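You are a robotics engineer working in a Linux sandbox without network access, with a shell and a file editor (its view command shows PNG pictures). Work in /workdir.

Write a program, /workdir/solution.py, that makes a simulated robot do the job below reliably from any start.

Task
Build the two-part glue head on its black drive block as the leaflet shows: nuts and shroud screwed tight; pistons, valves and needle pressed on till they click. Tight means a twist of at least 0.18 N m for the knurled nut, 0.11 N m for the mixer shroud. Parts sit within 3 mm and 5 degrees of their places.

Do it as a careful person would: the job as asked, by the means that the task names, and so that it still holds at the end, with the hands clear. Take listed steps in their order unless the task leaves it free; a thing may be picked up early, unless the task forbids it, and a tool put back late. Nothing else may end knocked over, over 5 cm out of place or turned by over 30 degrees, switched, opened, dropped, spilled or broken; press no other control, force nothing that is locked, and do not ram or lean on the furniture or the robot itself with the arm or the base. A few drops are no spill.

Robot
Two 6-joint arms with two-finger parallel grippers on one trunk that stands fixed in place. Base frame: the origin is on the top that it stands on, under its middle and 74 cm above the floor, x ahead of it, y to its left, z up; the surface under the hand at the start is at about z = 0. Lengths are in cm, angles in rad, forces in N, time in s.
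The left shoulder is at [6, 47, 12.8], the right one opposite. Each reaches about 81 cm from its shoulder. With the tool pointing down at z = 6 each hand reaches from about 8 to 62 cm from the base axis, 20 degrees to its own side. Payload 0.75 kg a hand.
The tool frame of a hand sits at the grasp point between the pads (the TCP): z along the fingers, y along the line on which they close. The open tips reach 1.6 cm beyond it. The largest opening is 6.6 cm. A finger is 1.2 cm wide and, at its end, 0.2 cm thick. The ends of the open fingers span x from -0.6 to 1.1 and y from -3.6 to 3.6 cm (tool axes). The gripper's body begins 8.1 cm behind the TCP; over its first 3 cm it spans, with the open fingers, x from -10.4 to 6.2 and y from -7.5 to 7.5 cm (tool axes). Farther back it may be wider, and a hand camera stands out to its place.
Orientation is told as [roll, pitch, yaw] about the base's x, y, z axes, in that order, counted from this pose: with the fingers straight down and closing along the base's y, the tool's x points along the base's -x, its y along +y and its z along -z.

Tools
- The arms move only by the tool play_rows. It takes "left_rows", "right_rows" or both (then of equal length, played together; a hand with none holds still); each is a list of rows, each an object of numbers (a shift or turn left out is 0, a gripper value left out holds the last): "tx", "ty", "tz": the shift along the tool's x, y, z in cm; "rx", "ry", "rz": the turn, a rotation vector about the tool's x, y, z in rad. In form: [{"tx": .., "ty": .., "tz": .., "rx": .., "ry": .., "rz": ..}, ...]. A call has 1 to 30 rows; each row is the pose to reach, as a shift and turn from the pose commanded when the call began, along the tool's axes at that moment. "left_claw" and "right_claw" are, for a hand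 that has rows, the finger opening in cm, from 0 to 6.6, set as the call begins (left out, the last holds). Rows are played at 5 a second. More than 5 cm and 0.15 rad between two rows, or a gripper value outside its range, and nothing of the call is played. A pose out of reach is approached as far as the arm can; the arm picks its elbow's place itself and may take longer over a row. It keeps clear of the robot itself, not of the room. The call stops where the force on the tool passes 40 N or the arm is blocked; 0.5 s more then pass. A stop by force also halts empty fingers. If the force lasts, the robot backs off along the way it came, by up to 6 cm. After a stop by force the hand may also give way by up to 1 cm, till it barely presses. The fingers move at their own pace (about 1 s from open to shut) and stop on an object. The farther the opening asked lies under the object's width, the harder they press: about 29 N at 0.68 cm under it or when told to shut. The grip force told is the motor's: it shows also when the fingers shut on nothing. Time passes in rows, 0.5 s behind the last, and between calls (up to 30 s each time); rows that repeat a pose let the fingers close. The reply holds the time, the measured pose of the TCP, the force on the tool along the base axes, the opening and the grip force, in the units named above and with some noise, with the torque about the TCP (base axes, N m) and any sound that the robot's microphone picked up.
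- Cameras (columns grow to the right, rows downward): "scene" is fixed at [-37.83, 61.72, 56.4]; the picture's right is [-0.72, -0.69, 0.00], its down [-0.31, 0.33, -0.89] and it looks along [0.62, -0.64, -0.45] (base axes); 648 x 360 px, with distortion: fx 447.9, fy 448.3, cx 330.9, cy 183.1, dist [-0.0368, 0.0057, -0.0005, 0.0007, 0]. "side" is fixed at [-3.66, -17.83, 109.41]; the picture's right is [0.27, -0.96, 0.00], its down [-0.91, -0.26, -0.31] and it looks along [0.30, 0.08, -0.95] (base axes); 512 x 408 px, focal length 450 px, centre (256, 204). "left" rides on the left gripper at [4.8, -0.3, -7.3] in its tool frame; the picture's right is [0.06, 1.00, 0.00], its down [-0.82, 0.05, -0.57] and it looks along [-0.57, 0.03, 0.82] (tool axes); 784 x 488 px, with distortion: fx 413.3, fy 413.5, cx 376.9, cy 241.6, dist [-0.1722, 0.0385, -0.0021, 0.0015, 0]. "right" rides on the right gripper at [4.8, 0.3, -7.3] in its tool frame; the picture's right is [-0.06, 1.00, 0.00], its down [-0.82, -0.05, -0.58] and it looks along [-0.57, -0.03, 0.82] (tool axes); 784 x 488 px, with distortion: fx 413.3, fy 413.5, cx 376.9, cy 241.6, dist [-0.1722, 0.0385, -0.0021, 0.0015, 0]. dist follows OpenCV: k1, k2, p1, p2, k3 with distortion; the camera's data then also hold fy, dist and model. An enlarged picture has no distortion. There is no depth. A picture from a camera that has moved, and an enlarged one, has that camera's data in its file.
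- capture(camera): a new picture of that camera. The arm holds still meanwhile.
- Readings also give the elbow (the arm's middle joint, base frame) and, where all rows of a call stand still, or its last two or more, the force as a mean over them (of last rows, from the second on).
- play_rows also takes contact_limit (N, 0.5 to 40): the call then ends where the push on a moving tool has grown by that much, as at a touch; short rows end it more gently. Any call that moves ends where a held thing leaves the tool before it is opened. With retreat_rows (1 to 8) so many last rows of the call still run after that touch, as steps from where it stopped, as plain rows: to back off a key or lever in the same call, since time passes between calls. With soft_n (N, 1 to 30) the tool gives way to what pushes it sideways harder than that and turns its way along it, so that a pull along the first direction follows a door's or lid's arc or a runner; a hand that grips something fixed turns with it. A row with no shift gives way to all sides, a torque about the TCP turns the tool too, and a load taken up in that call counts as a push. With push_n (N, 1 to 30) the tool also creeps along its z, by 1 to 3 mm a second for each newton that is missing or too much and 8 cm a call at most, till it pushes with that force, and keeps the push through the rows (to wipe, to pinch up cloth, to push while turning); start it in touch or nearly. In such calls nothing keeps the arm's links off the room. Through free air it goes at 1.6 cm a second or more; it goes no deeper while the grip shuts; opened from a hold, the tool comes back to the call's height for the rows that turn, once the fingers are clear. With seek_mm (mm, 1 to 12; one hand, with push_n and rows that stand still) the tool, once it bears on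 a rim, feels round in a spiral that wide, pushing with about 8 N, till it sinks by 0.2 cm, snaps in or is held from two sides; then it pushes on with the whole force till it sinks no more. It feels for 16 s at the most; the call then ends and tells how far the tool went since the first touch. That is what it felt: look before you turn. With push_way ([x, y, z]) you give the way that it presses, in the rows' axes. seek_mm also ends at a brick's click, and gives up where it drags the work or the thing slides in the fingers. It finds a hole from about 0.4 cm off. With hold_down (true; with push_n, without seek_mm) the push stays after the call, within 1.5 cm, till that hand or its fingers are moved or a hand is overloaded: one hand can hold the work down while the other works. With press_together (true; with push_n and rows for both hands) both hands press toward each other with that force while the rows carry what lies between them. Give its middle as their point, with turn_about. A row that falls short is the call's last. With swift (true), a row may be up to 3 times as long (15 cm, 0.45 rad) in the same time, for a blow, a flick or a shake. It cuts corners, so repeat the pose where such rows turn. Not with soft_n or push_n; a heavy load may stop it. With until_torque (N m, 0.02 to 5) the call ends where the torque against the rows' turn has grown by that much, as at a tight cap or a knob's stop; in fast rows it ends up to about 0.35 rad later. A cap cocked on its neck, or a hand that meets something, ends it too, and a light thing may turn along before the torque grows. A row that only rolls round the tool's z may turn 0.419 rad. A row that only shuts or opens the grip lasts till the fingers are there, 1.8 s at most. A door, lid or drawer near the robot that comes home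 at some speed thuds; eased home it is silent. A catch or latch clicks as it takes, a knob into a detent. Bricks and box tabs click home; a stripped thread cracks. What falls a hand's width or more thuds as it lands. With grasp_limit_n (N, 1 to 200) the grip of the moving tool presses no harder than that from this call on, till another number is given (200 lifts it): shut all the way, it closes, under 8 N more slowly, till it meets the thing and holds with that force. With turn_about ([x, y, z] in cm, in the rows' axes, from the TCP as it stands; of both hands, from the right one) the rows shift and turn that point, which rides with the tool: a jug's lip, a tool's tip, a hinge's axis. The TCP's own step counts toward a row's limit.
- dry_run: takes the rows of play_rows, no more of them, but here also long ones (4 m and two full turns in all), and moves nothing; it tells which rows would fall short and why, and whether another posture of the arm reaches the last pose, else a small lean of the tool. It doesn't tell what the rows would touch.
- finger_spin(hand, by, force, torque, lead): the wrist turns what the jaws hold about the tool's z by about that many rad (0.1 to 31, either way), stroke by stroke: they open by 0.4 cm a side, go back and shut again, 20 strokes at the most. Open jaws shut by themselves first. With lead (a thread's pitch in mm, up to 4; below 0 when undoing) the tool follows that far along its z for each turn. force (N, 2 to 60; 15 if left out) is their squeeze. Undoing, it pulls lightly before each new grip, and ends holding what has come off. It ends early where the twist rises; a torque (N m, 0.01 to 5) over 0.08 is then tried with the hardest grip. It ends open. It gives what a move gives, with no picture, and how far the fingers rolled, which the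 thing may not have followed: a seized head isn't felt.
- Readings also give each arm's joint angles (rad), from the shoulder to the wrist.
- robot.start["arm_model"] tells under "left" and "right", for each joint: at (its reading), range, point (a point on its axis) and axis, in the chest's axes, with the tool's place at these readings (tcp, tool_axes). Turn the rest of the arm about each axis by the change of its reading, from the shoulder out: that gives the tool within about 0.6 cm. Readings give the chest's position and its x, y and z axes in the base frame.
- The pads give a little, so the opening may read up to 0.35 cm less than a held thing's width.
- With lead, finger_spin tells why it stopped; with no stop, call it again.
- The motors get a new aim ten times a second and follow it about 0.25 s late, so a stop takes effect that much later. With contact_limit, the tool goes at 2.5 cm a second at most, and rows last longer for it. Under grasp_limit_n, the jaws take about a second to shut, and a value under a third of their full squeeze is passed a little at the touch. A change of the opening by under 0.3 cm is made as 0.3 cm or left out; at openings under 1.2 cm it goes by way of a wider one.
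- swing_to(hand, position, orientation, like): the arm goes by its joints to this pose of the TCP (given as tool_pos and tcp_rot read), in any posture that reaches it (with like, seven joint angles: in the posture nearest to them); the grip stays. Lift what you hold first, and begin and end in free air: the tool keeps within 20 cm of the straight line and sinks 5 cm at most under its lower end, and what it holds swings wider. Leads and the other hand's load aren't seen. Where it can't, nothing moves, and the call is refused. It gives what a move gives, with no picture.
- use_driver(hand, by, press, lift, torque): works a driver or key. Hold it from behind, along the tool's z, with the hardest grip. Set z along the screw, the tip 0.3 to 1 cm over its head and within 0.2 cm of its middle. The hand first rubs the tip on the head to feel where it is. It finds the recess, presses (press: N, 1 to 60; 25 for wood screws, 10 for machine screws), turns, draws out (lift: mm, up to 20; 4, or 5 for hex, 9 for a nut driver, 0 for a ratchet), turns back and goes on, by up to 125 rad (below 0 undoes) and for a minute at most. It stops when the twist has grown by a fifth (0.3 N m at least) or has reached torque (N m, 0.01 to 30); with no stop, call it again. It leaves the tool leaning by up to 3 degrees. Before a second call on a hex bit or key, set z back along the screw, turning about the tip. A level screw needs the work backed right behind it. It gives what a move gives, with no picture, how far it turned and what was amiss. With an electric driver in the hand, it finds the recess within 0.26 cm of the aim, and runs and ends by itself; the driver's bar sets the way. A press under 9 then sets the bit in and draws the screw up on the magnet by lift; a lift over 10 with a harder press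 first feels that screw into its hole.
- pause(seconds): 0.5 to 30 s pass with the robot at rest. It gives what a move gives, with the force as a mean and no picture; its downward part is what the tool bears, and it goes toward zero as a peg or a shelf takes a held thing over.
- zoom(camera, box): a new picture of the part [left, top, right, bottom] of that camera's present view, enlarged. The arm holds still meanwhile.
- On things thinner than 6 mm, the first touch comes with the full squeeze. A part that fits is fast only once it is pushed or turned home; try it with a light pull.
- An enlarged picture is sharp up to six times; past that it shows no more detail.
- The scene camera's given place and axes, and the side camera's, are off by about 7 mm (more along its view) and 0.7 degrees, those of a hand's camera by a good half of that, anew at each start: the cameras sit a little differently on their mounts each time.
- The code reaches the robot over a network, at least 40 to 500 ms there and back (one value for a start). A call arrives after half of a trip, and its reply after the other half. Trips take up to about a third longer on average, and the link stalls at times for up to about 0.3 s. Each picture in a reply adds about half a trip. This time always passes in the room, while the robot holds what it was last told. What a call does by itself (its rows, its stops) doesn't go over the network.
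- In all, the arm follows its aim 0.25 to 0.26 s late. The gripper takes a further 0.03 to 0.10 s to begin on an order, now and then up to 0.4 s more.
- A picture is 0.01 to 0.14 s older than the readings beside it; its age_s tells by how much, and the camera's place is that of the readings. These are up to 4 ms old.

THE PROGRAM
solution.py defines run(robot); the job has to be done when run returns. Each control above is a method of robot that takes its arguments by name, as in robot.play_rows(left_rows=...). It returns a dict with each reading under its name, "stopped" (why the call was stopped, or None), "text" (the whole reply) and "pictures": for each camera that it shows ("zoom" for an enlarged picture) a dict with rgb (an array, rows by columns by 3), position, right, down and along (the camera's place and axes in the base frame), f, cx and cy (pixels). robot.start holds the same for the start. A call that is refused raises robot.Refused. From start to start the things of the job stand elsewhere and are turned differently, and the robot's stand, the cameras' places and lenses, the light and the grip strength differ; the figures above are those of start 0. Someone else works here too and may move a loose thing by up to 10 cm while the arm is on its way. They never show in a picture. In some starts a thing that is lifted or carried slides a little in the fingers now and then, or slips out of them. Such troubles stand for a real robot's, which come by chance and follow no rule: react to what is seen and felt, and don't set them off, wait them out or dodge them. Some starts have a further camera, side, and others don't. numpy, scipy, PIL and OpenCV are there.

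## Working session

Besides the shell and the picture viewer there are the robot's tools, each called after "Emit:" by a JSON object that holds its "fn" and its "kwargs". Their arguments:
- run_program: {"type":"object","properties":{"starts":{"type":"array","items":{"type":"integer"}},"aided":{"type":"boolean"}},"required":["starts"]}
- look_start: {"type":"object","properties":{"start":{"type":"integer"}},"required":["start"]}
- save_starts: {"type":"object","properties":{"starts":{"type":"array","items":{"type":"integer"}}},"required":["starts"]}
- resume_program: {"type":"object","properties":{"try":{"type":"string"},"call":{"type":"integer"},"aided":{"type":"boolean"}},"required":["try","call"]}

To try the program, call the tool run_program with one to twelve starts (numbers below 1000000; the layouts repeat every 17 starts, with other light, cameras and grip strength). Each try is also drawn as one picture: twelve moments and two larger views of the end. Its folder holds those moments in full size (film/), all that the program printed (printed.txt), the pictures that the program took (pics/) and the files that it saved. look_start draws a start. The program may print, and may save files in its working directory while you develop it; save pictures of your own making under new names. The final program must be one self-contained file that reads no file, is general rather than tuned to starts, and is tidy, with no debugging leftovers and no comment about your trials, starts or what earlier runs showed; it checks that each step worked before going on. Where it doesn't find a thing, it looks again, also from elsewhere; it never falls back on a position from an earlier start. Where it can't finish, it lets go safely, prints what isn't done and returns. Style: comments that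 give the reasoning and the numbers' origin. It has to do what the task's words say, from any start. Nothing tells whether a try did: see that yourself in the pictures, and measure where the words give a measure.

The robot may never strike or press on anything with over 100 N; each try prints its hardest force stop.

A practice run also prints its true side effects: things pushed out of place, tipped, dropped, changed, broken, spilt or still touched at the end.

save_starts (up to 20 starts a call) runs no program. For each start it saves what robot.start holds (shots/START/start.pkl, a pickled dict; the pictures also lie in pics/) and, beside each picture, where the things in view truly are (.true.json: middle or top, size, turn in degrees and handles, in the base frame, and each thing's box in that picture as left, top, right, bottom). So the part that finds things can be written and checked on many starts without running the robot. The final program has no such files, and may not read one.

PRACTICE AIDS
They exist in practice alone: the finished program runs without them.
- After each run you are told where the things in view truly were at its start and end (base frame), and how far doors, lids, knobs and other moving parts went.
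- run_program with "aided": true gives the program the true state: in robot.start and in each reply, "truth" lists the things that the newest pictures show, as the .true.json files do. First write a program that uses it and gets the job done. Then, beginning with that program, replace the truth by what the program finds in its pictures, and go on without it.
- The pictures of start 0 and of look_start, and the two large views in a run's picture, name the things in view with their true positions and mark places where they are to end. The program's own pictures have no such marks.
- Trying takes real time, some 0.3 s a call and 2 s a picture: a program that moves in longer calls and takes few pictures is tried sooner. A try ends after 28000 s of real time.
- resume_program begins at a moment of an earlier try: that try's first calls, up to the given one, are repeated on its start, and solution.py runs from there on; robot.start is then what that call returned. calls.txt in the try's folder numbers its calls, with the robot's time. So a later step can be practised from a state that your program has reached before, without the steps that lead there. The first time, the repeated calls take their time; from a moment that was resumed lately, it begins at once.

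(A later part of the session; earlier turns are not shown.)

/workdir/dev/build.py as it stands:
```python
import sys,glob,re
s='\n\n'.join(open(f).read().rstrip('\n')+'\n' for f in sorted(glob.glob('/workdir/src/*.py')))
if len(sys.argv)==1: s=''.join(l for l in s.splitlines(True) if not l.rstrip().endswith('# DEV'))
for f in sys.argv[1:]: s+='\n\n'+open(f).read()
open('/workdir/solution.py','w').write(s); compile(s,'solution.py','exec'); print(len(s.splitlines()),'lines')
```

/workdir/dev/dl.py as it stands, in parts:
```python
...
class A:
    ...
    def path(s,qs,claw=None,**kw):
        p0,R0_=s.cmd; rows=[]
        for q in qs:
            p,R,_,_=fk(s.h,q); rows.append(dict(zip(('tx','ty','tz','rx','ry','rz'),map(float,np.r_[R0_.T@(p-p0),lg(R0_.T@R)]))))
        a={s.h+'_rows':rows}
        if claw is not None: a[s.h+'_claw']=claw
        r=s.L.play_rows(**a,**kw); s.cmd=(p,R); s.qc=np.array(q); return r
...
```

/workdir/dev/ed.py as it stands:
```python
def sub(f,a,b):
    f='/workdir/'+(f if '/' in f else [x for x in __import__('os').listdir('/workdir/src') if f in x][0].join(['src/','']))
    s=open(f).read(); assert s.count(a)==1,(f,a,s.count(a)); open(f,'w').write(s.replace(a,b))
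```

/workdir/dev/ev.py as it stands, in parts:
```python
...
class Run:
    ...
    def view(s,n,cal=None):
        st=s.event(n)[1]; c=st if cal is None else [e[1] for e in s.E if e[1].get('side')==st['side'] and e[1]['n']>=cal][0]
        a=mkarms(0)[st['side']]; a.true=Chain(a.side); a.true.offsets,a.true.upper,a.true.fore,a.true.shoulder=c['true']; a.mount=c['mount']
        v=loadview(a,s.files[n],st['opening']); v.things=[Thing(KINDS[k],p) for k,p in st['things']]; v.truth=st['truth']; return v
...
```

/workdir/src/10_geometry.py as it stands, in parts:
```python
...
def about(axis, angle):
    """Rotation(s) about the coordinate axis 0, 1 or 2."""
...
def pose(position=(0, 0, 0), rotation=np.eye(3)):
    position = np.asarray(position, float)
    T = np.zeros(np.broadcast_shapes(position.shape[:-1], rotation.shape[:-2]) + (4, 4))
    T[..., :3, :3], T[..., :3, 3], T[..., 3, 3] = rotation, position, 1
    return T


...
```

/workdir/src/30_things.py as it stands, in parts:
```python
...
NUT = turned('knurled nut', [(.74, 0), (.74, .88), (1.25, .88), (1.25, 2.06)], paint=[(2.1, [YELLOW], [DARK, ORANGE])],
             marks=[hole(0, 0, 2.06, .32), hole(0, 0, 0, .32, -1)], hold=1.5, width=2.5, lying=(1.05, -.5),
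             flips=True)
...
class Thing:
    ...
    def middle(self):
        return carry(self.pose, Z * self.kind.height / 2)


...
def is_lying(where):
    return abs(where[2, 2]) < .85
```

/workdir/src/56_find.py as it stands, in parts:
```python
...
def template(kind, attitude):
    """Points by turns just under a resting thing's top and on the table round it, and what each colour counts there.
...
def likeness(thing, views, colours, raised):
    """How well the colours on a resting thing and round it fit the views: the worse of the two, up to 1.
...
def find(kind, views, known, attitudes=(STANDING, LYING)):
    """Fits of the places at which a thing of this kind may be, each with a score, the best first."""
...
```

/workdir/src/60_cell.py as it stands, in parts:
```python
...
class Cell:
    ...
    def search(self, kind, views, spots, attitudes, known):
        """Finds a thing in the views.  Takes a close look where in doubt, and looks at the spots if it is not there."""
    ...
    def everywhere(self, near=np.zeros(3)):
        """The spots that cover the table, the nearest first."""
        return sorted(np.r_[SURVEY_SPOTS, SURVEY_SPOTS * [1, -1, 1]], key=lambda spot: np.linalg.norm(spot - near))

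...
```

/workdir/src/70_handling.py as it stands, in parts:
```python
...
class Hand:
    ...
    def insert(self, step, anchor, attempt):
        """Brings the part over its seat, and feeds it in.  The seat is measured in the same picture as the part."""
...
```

```bash
cd /workdir; cat src/80_job.py src/75_screwing.py
```

```text
# ---------------------------------------------------------------- the job

class Step:
    """One part's seat in the block's frame, and how deep it goes in after the first touch (entry).

    stays: from this height down it stands by itself, and can be pushed home from above.
    rest: how high it sits before it is screwed down by so many turns, with the pads at the height
    turn_at, to this torque.
    """

    def __init__(self, kind, y, z, entry, clicks=False, stays=0., rest=0., turns=0., turn_at=0., torque=0.):
        self.kind, self.seat, self.entry, self.clicks, self.stays = kind, pose([0, y, z]), entry, clicks, stays
        self.rest, self.turns, self.turn_at, self.torque = rest, turns, turn_at, torque
        self.forces = (9, 12, 15, 18, 21, 24, 27) if clicks else (7,) if turns else (7, 11, 15)
        self.part = None


def leaflet_steps():
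    """The torques lie well over those asked for, as their reading is noisy."""
    return [Step(LARGE_PISTON, 2.1, 4.6, 1., True, .3), Step(SMALL_PISTON, -2.1, 4.6, 1., True, .3),
            Step(RESIN_BARREL, 2.1, 3.4, 3.), Step(HARDENER_BARREL, -2.1, 3.4, 3.), Step(MANIFOLD, 0, 7.9, 3.2),
            *[Step(NUT, y, 10.4, 1.2, rest=.6, turns=6.1, turn_at=1.1, torque=.29) for y in (6.4, -6.4)],
            *[Step(VALVE, y, 9.2, 1.2, True, .65) for y in (2.9, -2.9)],
            Step(MIXER, 0, 12.96, .94), Step(SHROUD, 0, 12.13, 7.6, rest=.5, turns=3., turn_at=3.2, torque=.19),
            Step(NEEDLE, 0, 18.8, .9, True)]


MAX_TROUBLES = 9   # with one part, before the job is given up


class Job:
    def __init__(self, robot):
        self.cell, self.steps = Cell(robot), leaflet_steps()
        self.why = 'it does not stay where it is put'   # the last trouble

    def seat(self, step):
        return self.cell.block.pose @ step.seat

    def entered(self, step):
        """Whether a part is in or on its seat, though perhaps not home."""
        T = inverse(self.seat(step)) @ step.part.pose
        return np.hypot(*T[:2, 3]) < .4 and T[2, 2] > .98 and -.5 < T[2, 3] < step.entry + .3

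    def parts(self):
        return [step.part for step in self.steps]

    def built_before(self, step):
        return [Thing(other.kind, self.seat(other)) for other in self.steps[:self.steps.index(step)]]

    def make_way(self, step):
        """Moves a part to a free place if it would be hard to get at once the steps before it are done."""
        cell, built = self.cell, self.built_before(step)
        then, bare = (Station(cell.arms, cell.room(*self.parts(), also=things), proper_grasps(step.kind), step.kind,
                              step.part.pose).costs.min() for things in (built, []))
        return then < min(bare + 3, 8) or self.move(step, cell.room(step.part, also=built))

    def clear_round(self, step):
        """Moves away the nearest loose part that may keep the hands from this one."""
        def distance(other):
            return np.linalg.norm(other.part.middle - step.part.middle) - other.kind.radius

        for other in sorted(self.steps[self.steps.index(step) + 1:], key=distance):
            later = self.cell.room(other.part, also=self.built_before(other))
            if distance(other) < 9 and self.persist(other, lambda: self.move(other, later), 1):
                return

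    def move(self, step, later=None):
        """Takes a part one leg towards its seat, or to a stopover that is free `later`.  Tells whether it did."""
        cell, part = self.cell, step.part
        plan = Carry(cell.arms, cell.room(part), part.kind, part.pose, self.seat(step), step.entry + HOVER, later,
                     whim=min(.5 * part.troubles, 2))
        log('plan', part, plan)  # DEV
        if np.isinf(plan.cost):
            if not later:
                self.clear_round(step)
            raise Lost('no hand can take it')
        if self.entered(step):
            plan.lift = max(plan.lift, step.entry + HOVER)
        hand = Hand(cell, part, plan)
        try:
            if not hand.take():
                return False
            if plan.to_seat:
                self.feed(hand, step)
            else:
                hand.set_down(plan.goal, plan.rise)
            return True
        except Trouble:
            if hand.held is None:
                raise
            if hand.holds():
                hand.put_back()
                raise
            part.pose = hand.arm.tool() @ hand.held
            hand.arm.slide(shifted(hand.arm.tool(), 2 * Z))
            raise Lost('it slipped out of the fingers')

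    def feed(self, hand, step):
        """Tries a few times to insert the part that a hand holds, measuring anew each time."""
        manifold = next(part for part in self.parts() if part.kind is MANIFOLD)
        anchor = manifold if manifold.home and step.kind is not NUT else self.cell.block
        for attempt in range(4):
            try:
                return hand.insert(step, anchor, attempt)
            except Trouble as why:
                log('trouble', why)  # DEV
                if not hand.holds():
                    raise
                height = (hand.arm.tool() @ hand.held)[2, 3] - hand.plan.goal[2, 3]
                if height < step.entry + .8:
                    hand.arm.relax()
                    hand.arm.slide(shifted(hand.arm.tool(), Z * (step.entry + HOVER - height)))
                elif attempt:
                    raise
        raise Trouble('it does not go in')

    def check(self, step):
        """Sees whether a part that has no click or thread to tell it has gone all the way down."""
        cell, part = self.cell, step.part
        views = [cell.picture(min(cell.arms, key=lambda arm: np.linalg.norm(arm.tool()[:3, 3] - part.middle)))]
        fit = on_seat(cell, part, views)
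        if not fit or abs(fit.motion[2]) > .2:
            fit = on_seat(cell, part, views + [cell.look_at(part.middle, (17, 23), whim=2.)])
        if not fit:
            raise Lost('it is not on its seat')
        part.home = fit.pose[2, 3] < self.seat(step)[2, 3] + .25
        if not part.home:
            part.pose = fit.pose
            raise Trouble('it stands too high')

    def locate(self, step):
        """Finds a part again.  If it was last at its seat it may well be in it."""
        cell, part, seat = self.cell, step.part, self.seat(step)
        near = part.middle
        if np.linalg.norm((near - seat[:3, 3])[:2]) < 2:
            views = [cell.look_at(carry(seat, Z * part.kind.height), (17, 23), whim=3.) for _ in range(2)]
            if not self.entered(step):
                part.pose = shifted(seat, Z * max(step.rest, .4 * step.clicks))
            fit = on_seat(cell, part, views, .5)
            if fit:
                part.pose = shifted(part.pose, Z * fit.motion[2])
                return
        part.turned = 0.
        cell.find_again(part, near)

    def advance(self, step):
        """Does what a part needs next.  Tells whether it is home."""
        part = step.part
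        if self.entered(step) and step.turns:
            Screwing(self.cell, part, step).run()
        elif self.entered(step) and step.stays and part.pushes < 2:
            part.pushes += 1
            push_home(self.cell, part)
        elif self.move(step) and self.entered(step):
            part.pushes = 0
            if not step.turns and not step.clicks:
                self.check(step)
        return part.home

    def persist(self, step, action, patience):
        """Repeats an action till it tells that it is finished, finding its part again if need be.  Tells if it is."""
        step.part.troubles, lost = 0, False
        for _ in range(8 + 3 * patience):
            try:
                if lost:
                    self.locate(step)
                    lost = False
                if action():
                    return True
            except Trouble as why:
                log('trouble', why)  # DEV
                step.part.troubles, lost, self.why = step.part.troubles + 1, lost or isinstance(why, Lost), why
                if step.part.troubles > patience:
                    break
        return False

    def build(self):
        cell = self.cell
        cell.survey()
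        for step in self.steps:   # of two parts that are alike, the one farther left goes to the left seat
            step.part = max((thing for thing in cell.known(*self.parts()) if thing.kind is step.kind),
                            key=lambda thing: thing.middle[1])
        log('surveyed', self)  # DEV
        for step in self.steps[1:]:
            self.persist(step, lambda: self.make_way(step), 3)
        for step in self.steps:
            if not self.persist(step, lambda: self.advance(step), MAX_TROUBLES):
                raise Trouble(f'{step.kind.name}: {self.why}')
            step.part.pose = self.seat(step)
            log('done', self, step)  # DEV


def run(robot):
    job = Job(robot)
    try:
        job.build()
    except Trouble as why:
        print(f'Stopped: {why}.')
        print('Not done:', ', '.join(step.kind.name for step in job.steps if not (step.part and step.part.home)))
    for arm in job.cell.arms:
        try:
            job.cell.park(arm)
        except Trouble as why:
            print(f'The {arm.side} hand is not parked: {why}.')
# ---------------------------------------------------------------- pressing and screwing what sits on its seat

STROKE = 5.5                      # rad: nearly the whole range of the last joint
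TIPS = np.array([.25, 0, 1.6])    # the middle of the shut fingers' ends


def upright_hand(cell, part, height, point, opening, rolls):
    """The arm and tool pose that bring a point of the tool to a height on a part, as upright as reach allows.

    The hand has room there at each of these angles of the last joint, and stands at the first.
    """
    choices, spot, room = [], carry(part.pose, Z * height), cell.room(part)
    for arm, lean in itertools.product(cell.arms, (0, .05, .1, .15, .2, .26, .33)):
        tools = pose(spot, about(2, np.arange(0, 6.28, .4)) @ about(1, lean) @ TOOL_DOWN) @ pose(-Z * point[2])
        q = arm.solve(np.array([shifted(tools, Z * up) for up in (0, 4)]))
        q[..., 5] = 0
        for spare, posture in zip(joint_room(q).min(0), q[0]):
            if spare > 0:
                awkward = max(1 - spare / .08, 0) + 2 * max(1.1 - posture[2], 0)
                choices.append((20 * lean + awkward + part.troubles * .5 * CHANCE.random(), arm, posture))
    for _, arm, posture in sorted(choices, key=lambda choice: choice[0]):
        sweep = posture + np.outer(np.multiply(rolls, arm.chain.mirror), np.eye(6)[5])
        if room.clearance(arm, sweep, opening).min() > 0:
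            return arm, arm.tool(sweep[0]) @ pose(-point * [1, 1, 0])
    raise Trouble('no hand gets at it from above')


def on_seat(cell, part, views, doubt=.3):
    """Fits a part on its seat, where it can't be far off sideways but may stand too high.  None if it isn't there."""
    others = cell.known(part)
    fit = Fit(part, views, pose(part.pose[:3, 3]), [.08, .08, doubt, .03, .03, 1e-3], others, starts=48)
    # On a bare seat up to a third of its edges seem to be there, and up to 0.7 of its colour.
    fit.colour = own_colour(Thing(part.kind, fit.pose), views, others)
    log('seated', part, fit, views[-1])  # DEV
    return fit if fit.quality > .5 or fit.quality + fit.colour > 1.08 else None


def hover_over(cell, arm, tool, rise, opening, part):
    """Takes a hand to above a tool pose at a seated part.  Gives that pose as the picture from there corrects it."""
    cell.park(cell.other(arm))
    cell.travel(arm, arm.solve(shifted(tool, Z * rise)), opening)
    fit = on_seat(cell, part, [cell.picture(arm)])
    if not fit:
        raise Lost('it is not on its seat')
    top = Z * part.kind.height
    return shifted(tool, carry(fit.pose, top) - carry(part.pose, top))


def push_home(cell, part):
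    """Presses a part down with the shut fingertips till it clicks: they can't slide off it as a grip would."""
    arm, tool = upright_hand(cell, part, part.kind.height, TIPS, 0., [0.])
    tool = hover_over(cell, arm, tool, 3., 3., part)
    arm.grip(0, 4)
    arm.clicked = False
    arm.creep(shifted(tool, -.2 * Z), .06, TIPS)
    for force in range(7, 29, 3):
        if arm.clicked or arm.bearing() > 27 or np.hypot(*arm.miss(tool, TIPS)[:2]) > .45:
            break
        arm.press(force, tool, TIPS)
        log('push %d' % force, part, arm, tool, TIPS)  # DEV
    arm.relax()
    arm.slide(shifted(arm.tool(), 3 * Z), 2)
    part.home = arm.clicked
    if not part.home:
        raise Trouble('it did not click')


class Screwing:
    """Runs a part down its thread with a light grip, stroke by stroke, and tightens it with a firm one."""

    def __init__(self, cell, part, step):
        self.part, self.step = part, step
        self.opening, self.rise = part.kind.width + 1, part.kind.height - step.turn_at + 2.5
        self.arm, tool = upright_hand(cell, part, step.turn_at, Z, self.opening, np.linspace(-.5, .5, 14) * STROKE)
        tool = hover_over(cell, self.arm, tool, self.rise, self.opening, part)
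        self.grasp = inverse(part.pose) @ tool @ pose(rotation=about(2, STROKE / 2))   # with the last joint at 0

    def run_down(self):
        """The share of its thread that the part has run down."""
        return np.clip(self.part.turned / (2 * np.pi * self.step.turns), 0, 1)

    def take_anew(self, roll):
        """Opens, winds the wrist to an angle and finds the part's middle again, from which the soft arm drifts."""
        arm = self.arm
        arm.roll(roll - arm.chain.mirror * arm.q[5], self.opening, 3)
        goal = self.part.pose @ self.grasp @ pose(rotation=about(2, roll))
        miss = arm.miss(goal, Z)
        if (np.hypot(*miss[:2]) > .15 or abs(miss[2]) > .25) and not arm.arrive(goal, Z):
            raise Trouble('the fingers did not get round it')

    def stroke(self, way, **options):
        """Turns the part by a whole stroke, down (1) or up (-1).  Tells whether something stopped it."""
        arm, part = self.arm, self.part
        self.take_anew(-way * STROKE / 2)
        angle, down = arm.q[5], self.run_down()
        through = arm.roll(way * STROKE, 0, 5, **options)
        part.turned += way * abs(arm.q[5] - angle)
        part.pose = shifted(part.pose, Z * self.step.rest * (down - self.run_down()))
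        log('stroke', part, arm, part.pose @ self.grasp, part.turned)  # DEV
        if abs(arm.opening - part.kind.width) > .4:
            raise Trouble('the fingers slid off it')
        return not through

    def tighten(self):
        """Small turns, each of which adds some 0.04 N m.  One reading is noisy, so two have to agree."""
        arm = self.arm
        arm.relax()
        self.take_anew(-1.5)
        arm.grip(0, 5, grasp_limit_n=200)
        twists = [0.]
        while len(twists) < 20:
            arm.roll(.06 if twists[-1] < self.step.torque else .01)
            twists.append(-arm.torque @ arm.tool()[:3, 2])
            log('twist', self.part, arm, self.part.pose @ self.grasp, self.part.turned)  # DEV
            if np.mean(twists[-2:]) > self.step.torque:
                return True
        return False

    def run(self):
        arm, part = self.arm, self.part
        try:
            for _ in range(int(self.step.turns * 2 * np.pi / STROKE) + 6):
                if self.stroke(1, until_torque=.07, grasp_limit_n=14) and self.tighten():
                    part.home = self.run_down() > .7
                    if part.home:
                        return
                    while part.turned > 0:   # tight so soon, it has caught askew
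                        self.stroke(-1, grasp_limit_n=200)
                    part.turned = 0.
                    raise Trouble('its thread jammed')
            raise Trouble('it did not get tight')
        finally:
            arm.relax()
            arm.grip(self.opening, 3)
            arm.slide(shifted(arm.tool(), Z * self.rise), 2)
```

```bash
cd /workdir/dev; cat > e2.py <<'EOF'
import sys; sys.path.insert(0,'/workdir/dev')
from ed import sub
sub('30_things','''STANDING, LYING, UPSIDE_DOWN = range(3)
''','''# A nut lies either aslant on both its ends, or level on its rim alone.
STANDING, LYING, UPSIDE_DOWN, ON_RIM = range(4)
''')
sub('30_things','''    R = about(2, heading) @ about(1, (0, np.pi / 2 + kind.slant, np.pi)[attitude])
    return pose(np.r_[place, kind.lying_height if attitude == LYING else kind.height / 2] - R[:, 2] * kind.height / 2, R)
''','''    tilt, height = {STANDING: (0, kind.height / 2), LYING: (np.pi / 2 + kind.slant, kind.lying_height),
                    UPSIDE_DOWN: (np.pi, kind.height / 2), ON_RIM: (np.pi / 2, kind.width / 2)}[attitude]
    R = about(2, heading) @ about(1, tilt)
    return pose(np.r_[place, height] - R[:, 2] * kind.height / 2, R)
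''')
sub('56_find',"if attitude == LYING or kind.boxes else 1","if is_lying(rest) or kind.boxes else 1")
sub('56_find','''def likeness(thing, views, colours, raised):''','''def likeness(thing, attitude, views, colours, raised):''')
sub('56_find','''    attitude = LYING if is_lying(thing.pose) else STANDING if thing.pose[2, 2] > 0 else UPSIDE_DOWN
    rest, points, counts = template(thing.kind, attitude)
    axis = 2 if attitude == LYING else 0
''','''    rest, points, counts = template(thing.kind, attitude)
    axis = 2 if is_lying(rest) else 0
''')
sub('56_find',"if places and attitude == LYING and kind.width:","if places and is_lying(places[0]) and kind.width:")
sub('56_find',"likeness(found, views, colours, raised)","likeness(found, attitude, views, colours, raised)")
sub('60_cell','''        where = self.search(part.kind, [], list(around) + self.everywhere(near),
                            [STANDING, LYING] + [UPSIDE_DOWN] * part.kind.flips, self.known(part))
''','''        attitudes = [STANDING, LYING] + [UPSIDE_DOWN] * part.kind.flips + [ON_RIM] * (part.kind is NUT)
        where = self.search(part.kind, [], list(around) + self.everywhere(near), attitudes, self.known(part))
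''')
EOF
python3 e2.py; cd ..; python3 dev/build.py exp/dev.py; cd dev; cat > t67.py <<'EOF'
from ev import *
r=Run('035_start67')
V=[r.view(n) for n in (335,337)]
known=[t for t in V[0].things if not(t.kind is NUT and t.middle[1]<-20)]
for W in V[:1],V:
    for f in find(NUT,W,known,[STANDING,LYING,UPSIDE_DOWN,ON_RIM])[:3]: print(Thing(NUT,f.pose).middle,f.pose[:3,2],round(f.colour,2),round(f.quality,2),round(f.score,2))
EOF
OMP_NUM_THREADS=1 python3 t67.py; cat ../src/00_head.py ../src/20_arm.py
```

```text
2135 lines
[ 27.32 -36.68   1.25] [-0.3   0.96  0.  ] 0.59 0.56 0.86
[ 27.64 -36.84   1.05] [-0.18  0.83  0.53] 0.68 0.41 0.75
[ 27.67 -36.35   1.22] [-0.8 -0.6 -0. ] 0.74 0.37 0.74
[ 27.54 -36.62   1.22] [-0.27  0.96 -0.01] 0.86 0.58 1.01
[ 27.67 -36.86   1.03] [-0.3   0.8   0.52] 0.73 0.35 0.72
[ 27.63 -36.87   1.05] [-0.25  0.82  0.52] 0.7 0.36 0.72
"""Builds the two-part glue head on its drive block.

Lengths are in cm, angles in rad, forces in N.  A pose is a 4x4 matrix.
"""
import functools
import itertools

import cv2
import numpy as np
from scipy.optimize import least_squares, lsq_linear
from scipy.sparse.csgraph import dijkstra
from scipy.spatial.transform import Rotation

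X, Y, Z = np.eye(3)
CHANCE = np.random.default_rng(0)   # makes a second attempt differ from the first


class Trouble(Exception):
    """A step did not work out; the caller decides whether to try again."""
# ---------------------------------------------------------------- one arm

OPEN, TCP = 6.6, np.zeros(3)
TOUCH = 3.   # N: in free air the hand never seems to bear down this hard
ROW_KEYS = ('tx', 'ty', 'tz', 'rx', 'ry', 'rz')
# N m per rad by which each joint gives way, as the force readings show it.
STIFFNESS = np.array([43., 265, 227, 78, 37, 10.4])


def gap(a, b):
    """Shift and turn, in base axes, from the pose b to the pose a."""
    return np.r_[a[:3, 3] - b[:3, 3], turn_of(a @ inverse(b))]


def plus(T, way):
    """The pose T after such a shift and turn."""
    return pose(T[:3, 3] + way[..., :3], turn(way[..., 3:]) @ T[:3, :3])


class Arm:
    """Moves one arm to true tool poses, in spite of its sag, friction and joint offsets."""

    def __init__(self, robot, side):
        self.robot, self.side = robot, side
        self.chain = self.true = Chain(side)   # as the robot takes the arm to be, and as it is
        # The camera in the tool's frame: as its pictures tell it, and as it truly sits.
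        self.told_mount = self.mount = pose([4.79, .28 * self.chain.mirror, -7.31], about(2, .06 * self.chain.mirror)
                                            @ about(1, -.613) @ about(2, np.pi / 2))
        self.claw = OPEN
        self.clicked = False         # whether a part has been heard to snap home, and not to pop off again
        self.read(robot.start)
        self.rebase()

    def rebase(self):
        """Guesses the commanded pose, which rows start from but no reading tells: at first, and after a stop."""
        self.slack = np.zeros(6)     # where each joint stands in its friction band, -1 to 1
        self.bias = np.zeros(6)      # lead of the commanded pose that the model doesn't explain
        self.aim = self.aim_for(self.q)
        self.checks = 0              # how many long moves have bettered the guess

    def read(self, reply):
        def value(name):
            return np.array(reply[f'{self.side}_{name}'], float)
        q = np.delete(value('joint angles'), 2)   # the third reading is no joint of this arm
        told = pose(value('tool_pos'), Rotation.from_euler('xyz', value('tcp_rot')).as_matrix() @ TOOL_DOWN)
        # The angles come in steps of 1.5 mrad, the position to 0.1 mm: use both.
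        weight = np.repeat([100., 1000.], 3)
        self.q = q + np.linalg.lstsq(np.r_[self.chain.jacobian(q) * weight[:, None], np.eye(6) * 1600],
                                     np.r_[gap(told, self.chain.tool(q)) * weight, np.zeros(6)], rcond=None)[0]
        self.opening, self.force, self.torque = float(value('opening')), value('contact_force'), value('torque')
        self.reply = reply
        heard = str(reply.get('heard'))
        self.clicked = (self.clicked or 'snap' in heard or 'click' in heard) and 'pop' not in heard

    def tool(self, q=None):
        """The true tool pose, now or at the motor angles q."""
        return self.true.tool(self.q if q is None else q)

    def solve(self, T):
        return self.true.solve(T)

    def drag(self, q):
        """Each joint's sag, and half the width of its friction band.

        Measured by moving to and fro in free air: the sag goes with the moment of the arm's weight,
        and so does the shoulder's friction.
        """
        elbow, wrist, T = self.chain.links(q + np.r_[np.zeros((1, 6)), 1e-4 * np.eye(6)])
        height = elbow[:, 2] + .3 * wrist[:, 2] + 1.2 * T[:, 2, 3]
        moment = (height[1:] - height[0]) / 1e-2
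        return .021 * moment, np.array([2, 3.3 + 11 * abs(moment[1]), 6.5, 3.4, 3.6, 3]) / 1000

    def aim_for(self, q, slack=0.):
        """The pose to command so that the motors come to the angles q."""
        sag, friction = self.drag(q)
        return plus(self.chain.tool(q + sag + slack * friction), self.bias)

    def send(self, **arguments):
        try:
            self.read(self.robot.play_rows(**arguments))
        except self.robot.Refused as why:
            raise Trouble(f'the robot refused a move ({why})') from why

    def play(self, aims, claw=None, **options):
        """Plays commanded poses as rows, 30 to a call.  Tells whether all of them were played."""
        rows, last = [], self.aim
        for aim in aims:   # rows may be 5 cm and 0.15 rad long
            step = gap(aim, last)
            count = int(max(np.linalg.norm(step[:3]) / 4.8, np.linalg.norm(step[3:]) / .145)) + 1
            rows += [plus(last, step * k / count) for k in range(1, count + 1)]
            last = aim
        for part in np.array_split(np.array(rows), -(-len(rows) // 30)):
            steps = inverse(self.aim) @ part
            arguments = {f'{self.side}_rows': [dict(zip(ROW_KEYS, map(float, row)))
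                                               for row in np.c_[steps[:, :3, 3], turn_of(steps)]]}
            if claw is not None:
                self.claw = arguments[f'{self.side}_claw'] = float(np.clip(claw, 0, OPEN))
            self.send(**arguments, **options)
            self.aim, claw = part[-1], None
            if self.reply.get('stopped') or 'out of reach' in self.reply['text']:
                self.rebase()
                return False
        return True

    def follow(self, postures, pace=3.5, claw=None, free=True, **options):
        """Moves along a joint path in rows of about `pace` cm.  Tells whether it got to the end.

        The aim leads each joint by its sag and friction.  What is then left between aim and reading
        in free air is kept as a bias for moves nearby; what is left on average, the guess was off by.
        """
        far = np.linalg.norm(gap(self.tool(postures[-1]), self.tool())[:3]) > 8
        if far:
            self.bias = np.zeros(6)
        aims, slack, q = [], self.slack, self.q
        for goal in np.minimum(postures, [WAIST_STOP] + [np.inf] * 5):
            fine = np.linspace(q, goal, 9)
            T = self.chain.tool(fine)
            step = inverse(T[:-1]) @ T[1:]
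            count = int(8 * max(np.linalg.norm(step[:, :3, 3], axis=1).max() / pace,
                                np.linalg.norm(turn_of(step), axis=1).max() / .125,
                                np.abs(fine[1] - fine[0]).max() / .16)) + 1
            for row in np.linspace(q, goal, count + 1)[1:]:
                slack = np.clip(slack + (goal - q) / count / .0012, -1, 1)
                aims.append(self.aim_for(row, slack))
            q = goal
        if not self.play(aims, claw, **options):
            return False
        self.slack = slack
        if free and self.bearing() < TOUCH:
            if far:
                self.checks += 1
                self.aim = plus(self.aim, gap(self.aim_for(self.q, slack), self.aim) * max(1 / (self.checks + .5), .2))
            self.bias += gap(self.aim, self.aim_for(self.q, slack))
        return True

    def line(self, goal, step=1.):
        """Postures along the straight line from the present tool pose to the goal."""
        T = self.tool()
        way = gap(goal, T)
        share = np.linspace(0, 1, int(max(np.linalg.norm(way[:3]) / step, np.linalg.norm(way[3:]) / .1)) + 2)[1:, None]
        postures = self.solve(plus(T, share * way))
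        if np.isnan(postures).any() or np.abs(np.diff(np.r_[[self.q], postures], axis=0)).max() > 1:
            raise Trouble('a straight move leaves the reach of the arm')
        return postures

    def slide(self, goal, pace=1.5, claw=None, **options):
        """Moves the tool straight to the goal through free air."""
        if not self.follow(self.line(goal, pace * .95), pace, claw, **options):
            raise Trouble('the hand met something')

    def miss(self, goal, point=TCP):
        """How far a point of the tool, and its turn, are from where the goal has them."""
        return gap(goal @ pose(point), self.tool() @ pose(point))

    def nudge(self, goal, point):
        """One small correction that puts sideways accuracy first.

        Turning a big joint round means crossing its whole friction band, which spoils more than it
        mends; so those only go on the way they last went, and the others make up for them.
        """
        J = self.true.jacobian(self.q)
        J[:3] += np.cross(J[3:].T, self.tool()[:3, :3] @ point).T
        weight = np.diag([50., 50, 10, 150, 150, 150])
        one_way = np.sign(self.slack) * [0, 1, 1, 0, 1, 0]
        low, high = np.where(one_way > 0, 0, -np.inf), np.where(one_way < 0, 0, np.inf)
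        high[0] = WAIST_STOP - self.q[0]
        step = lsq_linear(np.r_[weight @ J, np.eye(6) * 60], np.r_[weight @ self.miss(goal, point), np.zeros(6)],
                          (low, high)).x
        if not self.follow([self.q + step] * 2):
            raise Trouble('the hand met something')

    def creep(self, goal, within, point=TCP):
        """Comes down to the goal in ever smaller steps that each mend the last one's error, or till it touches."""
        miss = self.miss(goal, point)
        if np.hypot(*miss[:2]) > .35:
            self.slide(shifted(goal, Z * max(-miss[2] - .4, 1.3)))
        drop = -self.miss(goal, point)[2]
        if drop > .45:   # this sets all joints going the way of the descent
            self.slide(shifted(goal, Z * min(drop - .35, .6)))
        for tried in range(9):
            miss = self.miss(goal, point)
            log('creep', self, miss)  # DEV
            within += .02 * (tried > 3)   # each step scatters by up to a millimetre of its own
            if np.hypot(*miss[:2]) < within and -miss[2] < .1 + within or self.bearing() > TOUCH:
                break
            self.nudge(shifted(goal, Z * np.clip(-miss[2] - .1, 0, .35 / 3 ** tried)), point)

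    def arrive(self, goal, point=TCP):
        """Creeps to a goal, and starts over from just above it if that ends badly.  Tells whether it is there."""
        for attempt in range(3):
            drop = -self.miss(goal, point)[2]
            if attempt or drop < -.2:
                self.slide(shifted(goal, Z * max(drop + .9, 1.3)))
            self.creep(shifted(goal, .06 * attempt * Z), .08, point)
            if self.bearing() > TOUCH:
                self.relax()
            miss = self.miss(goal, point)
            if np.hypot(*miss[:2]) < .14 + .05 * attempt and abs(miss[2]) < .22 + .05 * attempt:
                return True
        return False

    def bearing(self):
        """With how many newtons, at the least, the hand bears down on something.

        The force reading is made of the joints' torques, as if it acted at the wrist.  What the shoulder
        gives beyond its own friction (measured while going down in free air) is good to a newton.
        """
        axis = self.chain.jacobian(self.q)[3:, 1]
        lever = np.cross(axis, self.chain.links(self.q)[1] - self.chain.shoulder[:3, 3]) / 100
        friction = .26 + 61 * abs(self.drag(self.q)[0][1])
        return (lever @ self.force + axis @ self.torque + friction) / min(lever[2], -.2)

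    def pushing(self, force, q, point):
        """The pose to command so that a point of the tool, held at the posture q, exerts a force."""
        load = np.r_[force, np.cross(self.tool(q)[:3, :3] @ point, force)]
        bend = self.chain.jacobian(q).T @ load / 100 / STIFFNESS
        return self.aim_for(q + bend, np.clip(bend / .01, -1, 1))

    def ramp(self, aim, rows):
        """Commanded poses that lead evenly from the present one to another."""
        return [plus(self.aim, gap(aim, self.aim) * k / rows) for k in range(1, rows + 1)]

    def press(self, force, goal, point, rows=3):
        """Pushes a point of the tool down with about this force, and steers it over the goal meanwhile."""
        miss = self.miss(goal, point)
        if self.bearing() > TOUCH:   # under load the arm drifts aside, and a thin part would buckle
            self.bias[:2] += np.clip(.7 * miss[:2], -.15, .15)
        aim = self.pushing(-force * Z, self.solve(shifted(goal, -Z * miss[2])), point)
        self.play(self.ramp(aim, rows) + [aim])

    def relax(self):
        """Takes the strain out of the arm, so that it doesn't jump when the fingers open."""
        self.slack = np.zeros(6)
        self.play(self.ramp(self.aim_for(self.q), 2))

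    def roll(self, angle, claw=None, wait=0, **options):
        """Turns the last joint alone, once the fingers have had `wait` rows to move.  Tells if it got there."""
        angles = np.r_[np.zeros(wait), np.linspace(0, angle, 2 + int(abs(angle) / .41))[1:]]
        arguments = {f'{self.side}_rows': [{'rz': float(value)} for value in angles]}
        if claw is not None:
            self.claw = arguments[f'{self.side}_claw'] = float(claw)
        self.send(**arguments, **options)
        self.aim = self.aim @ pose(rotation=about(2, angle))
        if self.reply.get('stopped'):
            self.rebase()
        return not self.reply.get('stopped')

    def grip(self, claw, rows=1, **options):
        self.play([self.aim] * rows, claw, **options)
```

```bash
cd /workdir; python3 dev/build.py; awk 'length>120{print FILENAME": "FNR": "length}' src/*.py; grep -n "log(\|DEV" solution.py | head; cat src/10_geometry.py src/58_calibrate.py
```

```text
2043 lines
src/30_things.py: 68: 123
src/30_things.py: 157: 126
src/50_view.py: 46: 121
src/50_view.py: 110: 124
src/55_fit.py: 30: 126
src/55_fit.py: 60: 122
src/56_find.py: 118: 121
src/70_handling.py: 64: 121
src/70_handling.py: 85: 121
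1013:    light = np.log(rgb + np.float32(10))
1015:    usual = np.log([[60., 100, 93]] * 100)   # counts only if hardly any mat is in view
# ---------------------------------------------------------------- geometry

def unit(v):
    v = np.asarray(v, float)
    return v / (np.linalg.norm(v, axis=-1, keepdims=True) + 1e-12)


def turn(vector):
    """Rotation matrix of a rotation vector."""
    return Rotation.from_rotvec(np.asarray(vector, float)).as_matrix()


def turn_of(matrix):
    """Rotation vector of a rotation matrix or a pose."""
    return Rotation.from_matrix(matrix[..., :3, :3]).as_rotvec()


def about(axis, angle):
    """Rotation(s) about the coordinate axis 0, 1 or 2."""
    c, s = np.cos(angle), np.sin(angle)
    i, j = (axis + 1) % 3, (axis + 2) % 3
    R = np.zeros(np.shape(angle) + (3, 3))
    R[..., axis, axis] = 1
    R[..., i, i], R[..., j, j], R[..., j, i], R[..., i, j] = c, c, s, -s
    return R


def pose(position=(0, 0, 0), rotation=np.eye(3)):
    position = np.asarray(position, float)
    T = np.zeros(np.broadcast_shapes(position.shape[:-1], rotation.shape[:-2]) + (4, 4))
    T[..., :3, :3], T[..., :3, 3], T[..., 3, 3] = rotation, position, 1
    return T


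def inverse(T):
    R = np.swapaxes(T[..., :3, :3], -1, -2)
    return pose(-(R @ T[..., :3, 3:])[..., 0], R)


def carry(T, points):
    """Points of the frame T, told in T's parent frame."""
    return np.asarray(points) @ np.swapaxes(T[..., :3, :3], -1, -2) + (
        T[..., None, :3, 3] if T.ndim > 2 else T[:3, 3])


def shifted(T, by):
    return pose(by) @ T


def swung(T, point, angle):
    """The pose T turned about the vertical through a point of its own."""
    pivot = carry(T, point)
    return pose(pivot, about(2, angle)) @ shifted(T, -pivot)


def heading_of(direction):
    return np.arctan2(direction[1], direction[0])


def scattered(points, count, taken):
    """Indices of points that each lie as far as can be from those taken before."""
    distance, chosen = np.linalg.norm(points[:, None] - taken, axis=2).min(1), []
    for _ in range(count):
        chosen.append(distance.argmax())
        distance = np.minimum(distance, np.linalg.norm(points - points[chosen[-1]], axis=1))
    return chosen


# ---------------------------------------------------------------- kinematics
# Sizes and axes are those of robot.start["arm_model"].  The left arm mirrors the right one.

TOOL_DOWN = np.diag([-1., 1, -1])
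UPPER_ARM, FOREARM, HAND = np.array([6., 0, 30]), 30., 19.98
# The waist may only turn from -1.14 to 1.34 before the arm meets its own stand.  The wrist is kept
# bent one way, off the straight posture where rows would leave its two roll joints undecided.
WAIST_STOP = 1.336
JOINT_LOW = np.array([-1.05, -1.2, .45, -2.4, .2, -2.95])
JOINT_HIGH = np.array([1.325, 1.15, 2.95, 2.4, 2.12, 2.95])


class Chain:
    """Closed-form kinematics of one arm, for one posture or an array of them.

    errors: how the arm differs from its model: in its six joint readings, in the lengths of upper arm
    and forearm, and by a shift and a turn of the shoulder.
    """

    def __init__(self, side, errors=np.zeros(14)):
        self.mirror = -1 if side == 'left' else 1
        self.offsets, self.upper, self.fore = errors[:6], UPPER_ARM + Z * errors[6], FOREARM + errors[7]
        self.shoulder = pose([6, -47 * self.mirror, 12.8] + errors[8:11], turn(errors[11:]))

    def links(self, q):
        """Elbow, wrist and tool pose."""
        q = np.moveaxis(q + self.offsets, -1, 0)
        R = self.shoulder[:3, :3] @ about(2, self.mirror * q[0]) @ about(1, q[1])
        elbow = self.shoulder[:3, 3] + R @ self.upper
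        R = R @ about(1, q[2])
        wrist = elbow + R[..., 2] * self.fore
        R = R @ about(2, self.mirror * q[3]) @ about(1, q[4]) @ about(2, self.mirror * q[5])
        return elbow, wrist, pose(wrist + R[..., 2] * HAND, R)

    def tool(self, q):
        return self.links(q)[2]

    def solve(self, T):
        """Joint angles for a tool pose; NaN where it is beyond the stretched arm."""
        T = inverse(self.shoulder) @ T
        upper, fore, bend = np.linalg.norm(self.upper), self.fore, np.arctan2(self.upper[0], self.upper[2])
        x, y, z = np.moveaxis(T[..., :3, 3] - T[..., :3, 2] * HAND, -1, 0)
        waist, out = np.arctan2(y, x), np.hypot(x, y)
        span = np.hypot(out, z)
        with np.errstate(invalid='ignore'):
            lift = np.arctan2(out, z) - bend - np.arccos((upper ** 2 + span ** 2 - fore ** 2) / (2 * upper * span))
            elbow = np.pi + bend - np.arccos((upper ** 2 + fore ** 2 - span ** 2) / (2 * upper * fore))
        M = np.swapaxes(about(2, waist) @ about(1, lift + elbow), -1, -2) @ T[..., :3, :3]
        return np.stack([self.mirror * waist, lift, elbow,
                         self.mirror * np.arctan2(M[..., 1, 2], M[..., 0, 2]),
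                         np.arccos(np.clip(M[..., 2, 2], -1, 1)),
                         self.mirror * np.arctan2(M[..., 2, 1], -M[..., 2, 0])], -1) - self.offsets

    def jacobian(self, q):
        """Shift of the TCP and turn of the tool, in base axes, for each joint."""
        T, moved = self.tool(q), self.tool(q + 1e-5 * np.eye(6))
        return np.c_[moved[:, :3, 3] - T[:3, 3], turn_of(moved @ inverse(T))].T / 1e-5


def joint_room(q):
    """How far a posture is from the nearest joint limit; negative outside or out of reach."""
    return np.nan_to_num(np.minimum(q - JOINT_LOW, JOINT_HIGH - q).min(-1), nan=-1.)
# ---------------------------------------------------------------- calibration
# The hands lie degrees from where they are read, mostly because each joint's reading is off by a fixed
# amount.  Things that stand still, seen from many sides, tell these errors and how the cameras sit.

# The usual size of each of a chain's errors, then of the shift and the turn of the camera on its mount.
USUAL_ERRORS = np.repeat([.03, .15, .2, .004, .25, .005], [6, 2, 3, 3, 3, 3])


def calibrate(sightings):
    """Sets the arms' errors and the things' places, from pairs of a view and a fit in its camera's frame."""
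    views, fits = zip(*sightings)
    arms, things = list({view.arm: 0 for view in views}), list({fit.thing: 0 for fit in fits})
    owner, shown = np.array([[arms.index(view.arm), things.index(fit.thing)] for view, fit in sightings]).T
    q, places = np.array([view.q for view in views]), np.array([thing.pose for thing in things])
    seen = inverse(np.array([fit.pose for fit in fits])) @ np.array([fit.frame for fit in fits])
    # A fit is half as good as its edges claim; the arm repeats its model to 0.3 mm and 1.5 mrad.
    scatter = 4 * np.linalg.inv([fit.information + 1e-3 * np.eye(6) for fit in fits])
    roots = np.linalg.cholesky(np.linalg.inv(scatter + np.diag(np.repeat([.03, .0015], 3) ** 2)))
    usual = np.r_[np.tile(USUAL_ERRORS, len(arms)), np.tile([3, 3, .1], len(things))]

    def misfits(x):
        own, moves = np.split(x * usual, [len(USUAL_ERRORS) * len(arms)])
        cameras, moves = np.empty_like(seen), moves.reshape(-1, 3)
        for i, (arm, errors) in enumerate(zip(arms, np.split(own, len(arms)))):
            arm.true, arm.mount = Chain(arm.side, errors[:14]), arm.told_mount @ pose(errors[14:17], turn(errors[17:]))
            cameras[owner == i] = arm.tool(q[owner == i]) @ arm.mount
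        now = pose(places[:, :3, 3] + moves * [1, 1, 0], about(2, moves[:, 2]) @ places[:, :3, :3])
        for thing, where in zip(things, now):
            thing.pose = where
        left = inverse(cameras) @ now[shown] @ seen
        return np.einsum('ij,ijk->ik', np.c_[left[:, :3, 3], turn_of(left)], roots)

    x, trust = np.zeros(len(usual)), np.ones((len(fits), 1))
    for _ in range(5):   # Gauss-Newton; a view whose fit went astray counts less each time
        misfit = (trust * misfits(x)).ravel()
        J = np.array([(trust * misfits(x + step)).ravel() - misfit for step in 1e-4 * np.eye(len(x))]) * 1e4
        x -= np.linalg.solve(J @ J.T + np.eye(len(x)), J @ misfit + x)
        sizes = np.linalg.norm(misfits(x), axis=1)
        trust = 1 / np.hypot(1, (sizes[:, None] / max(2.5, 1.5 * np.median(sizes))) ** 2)
    return sizes
```

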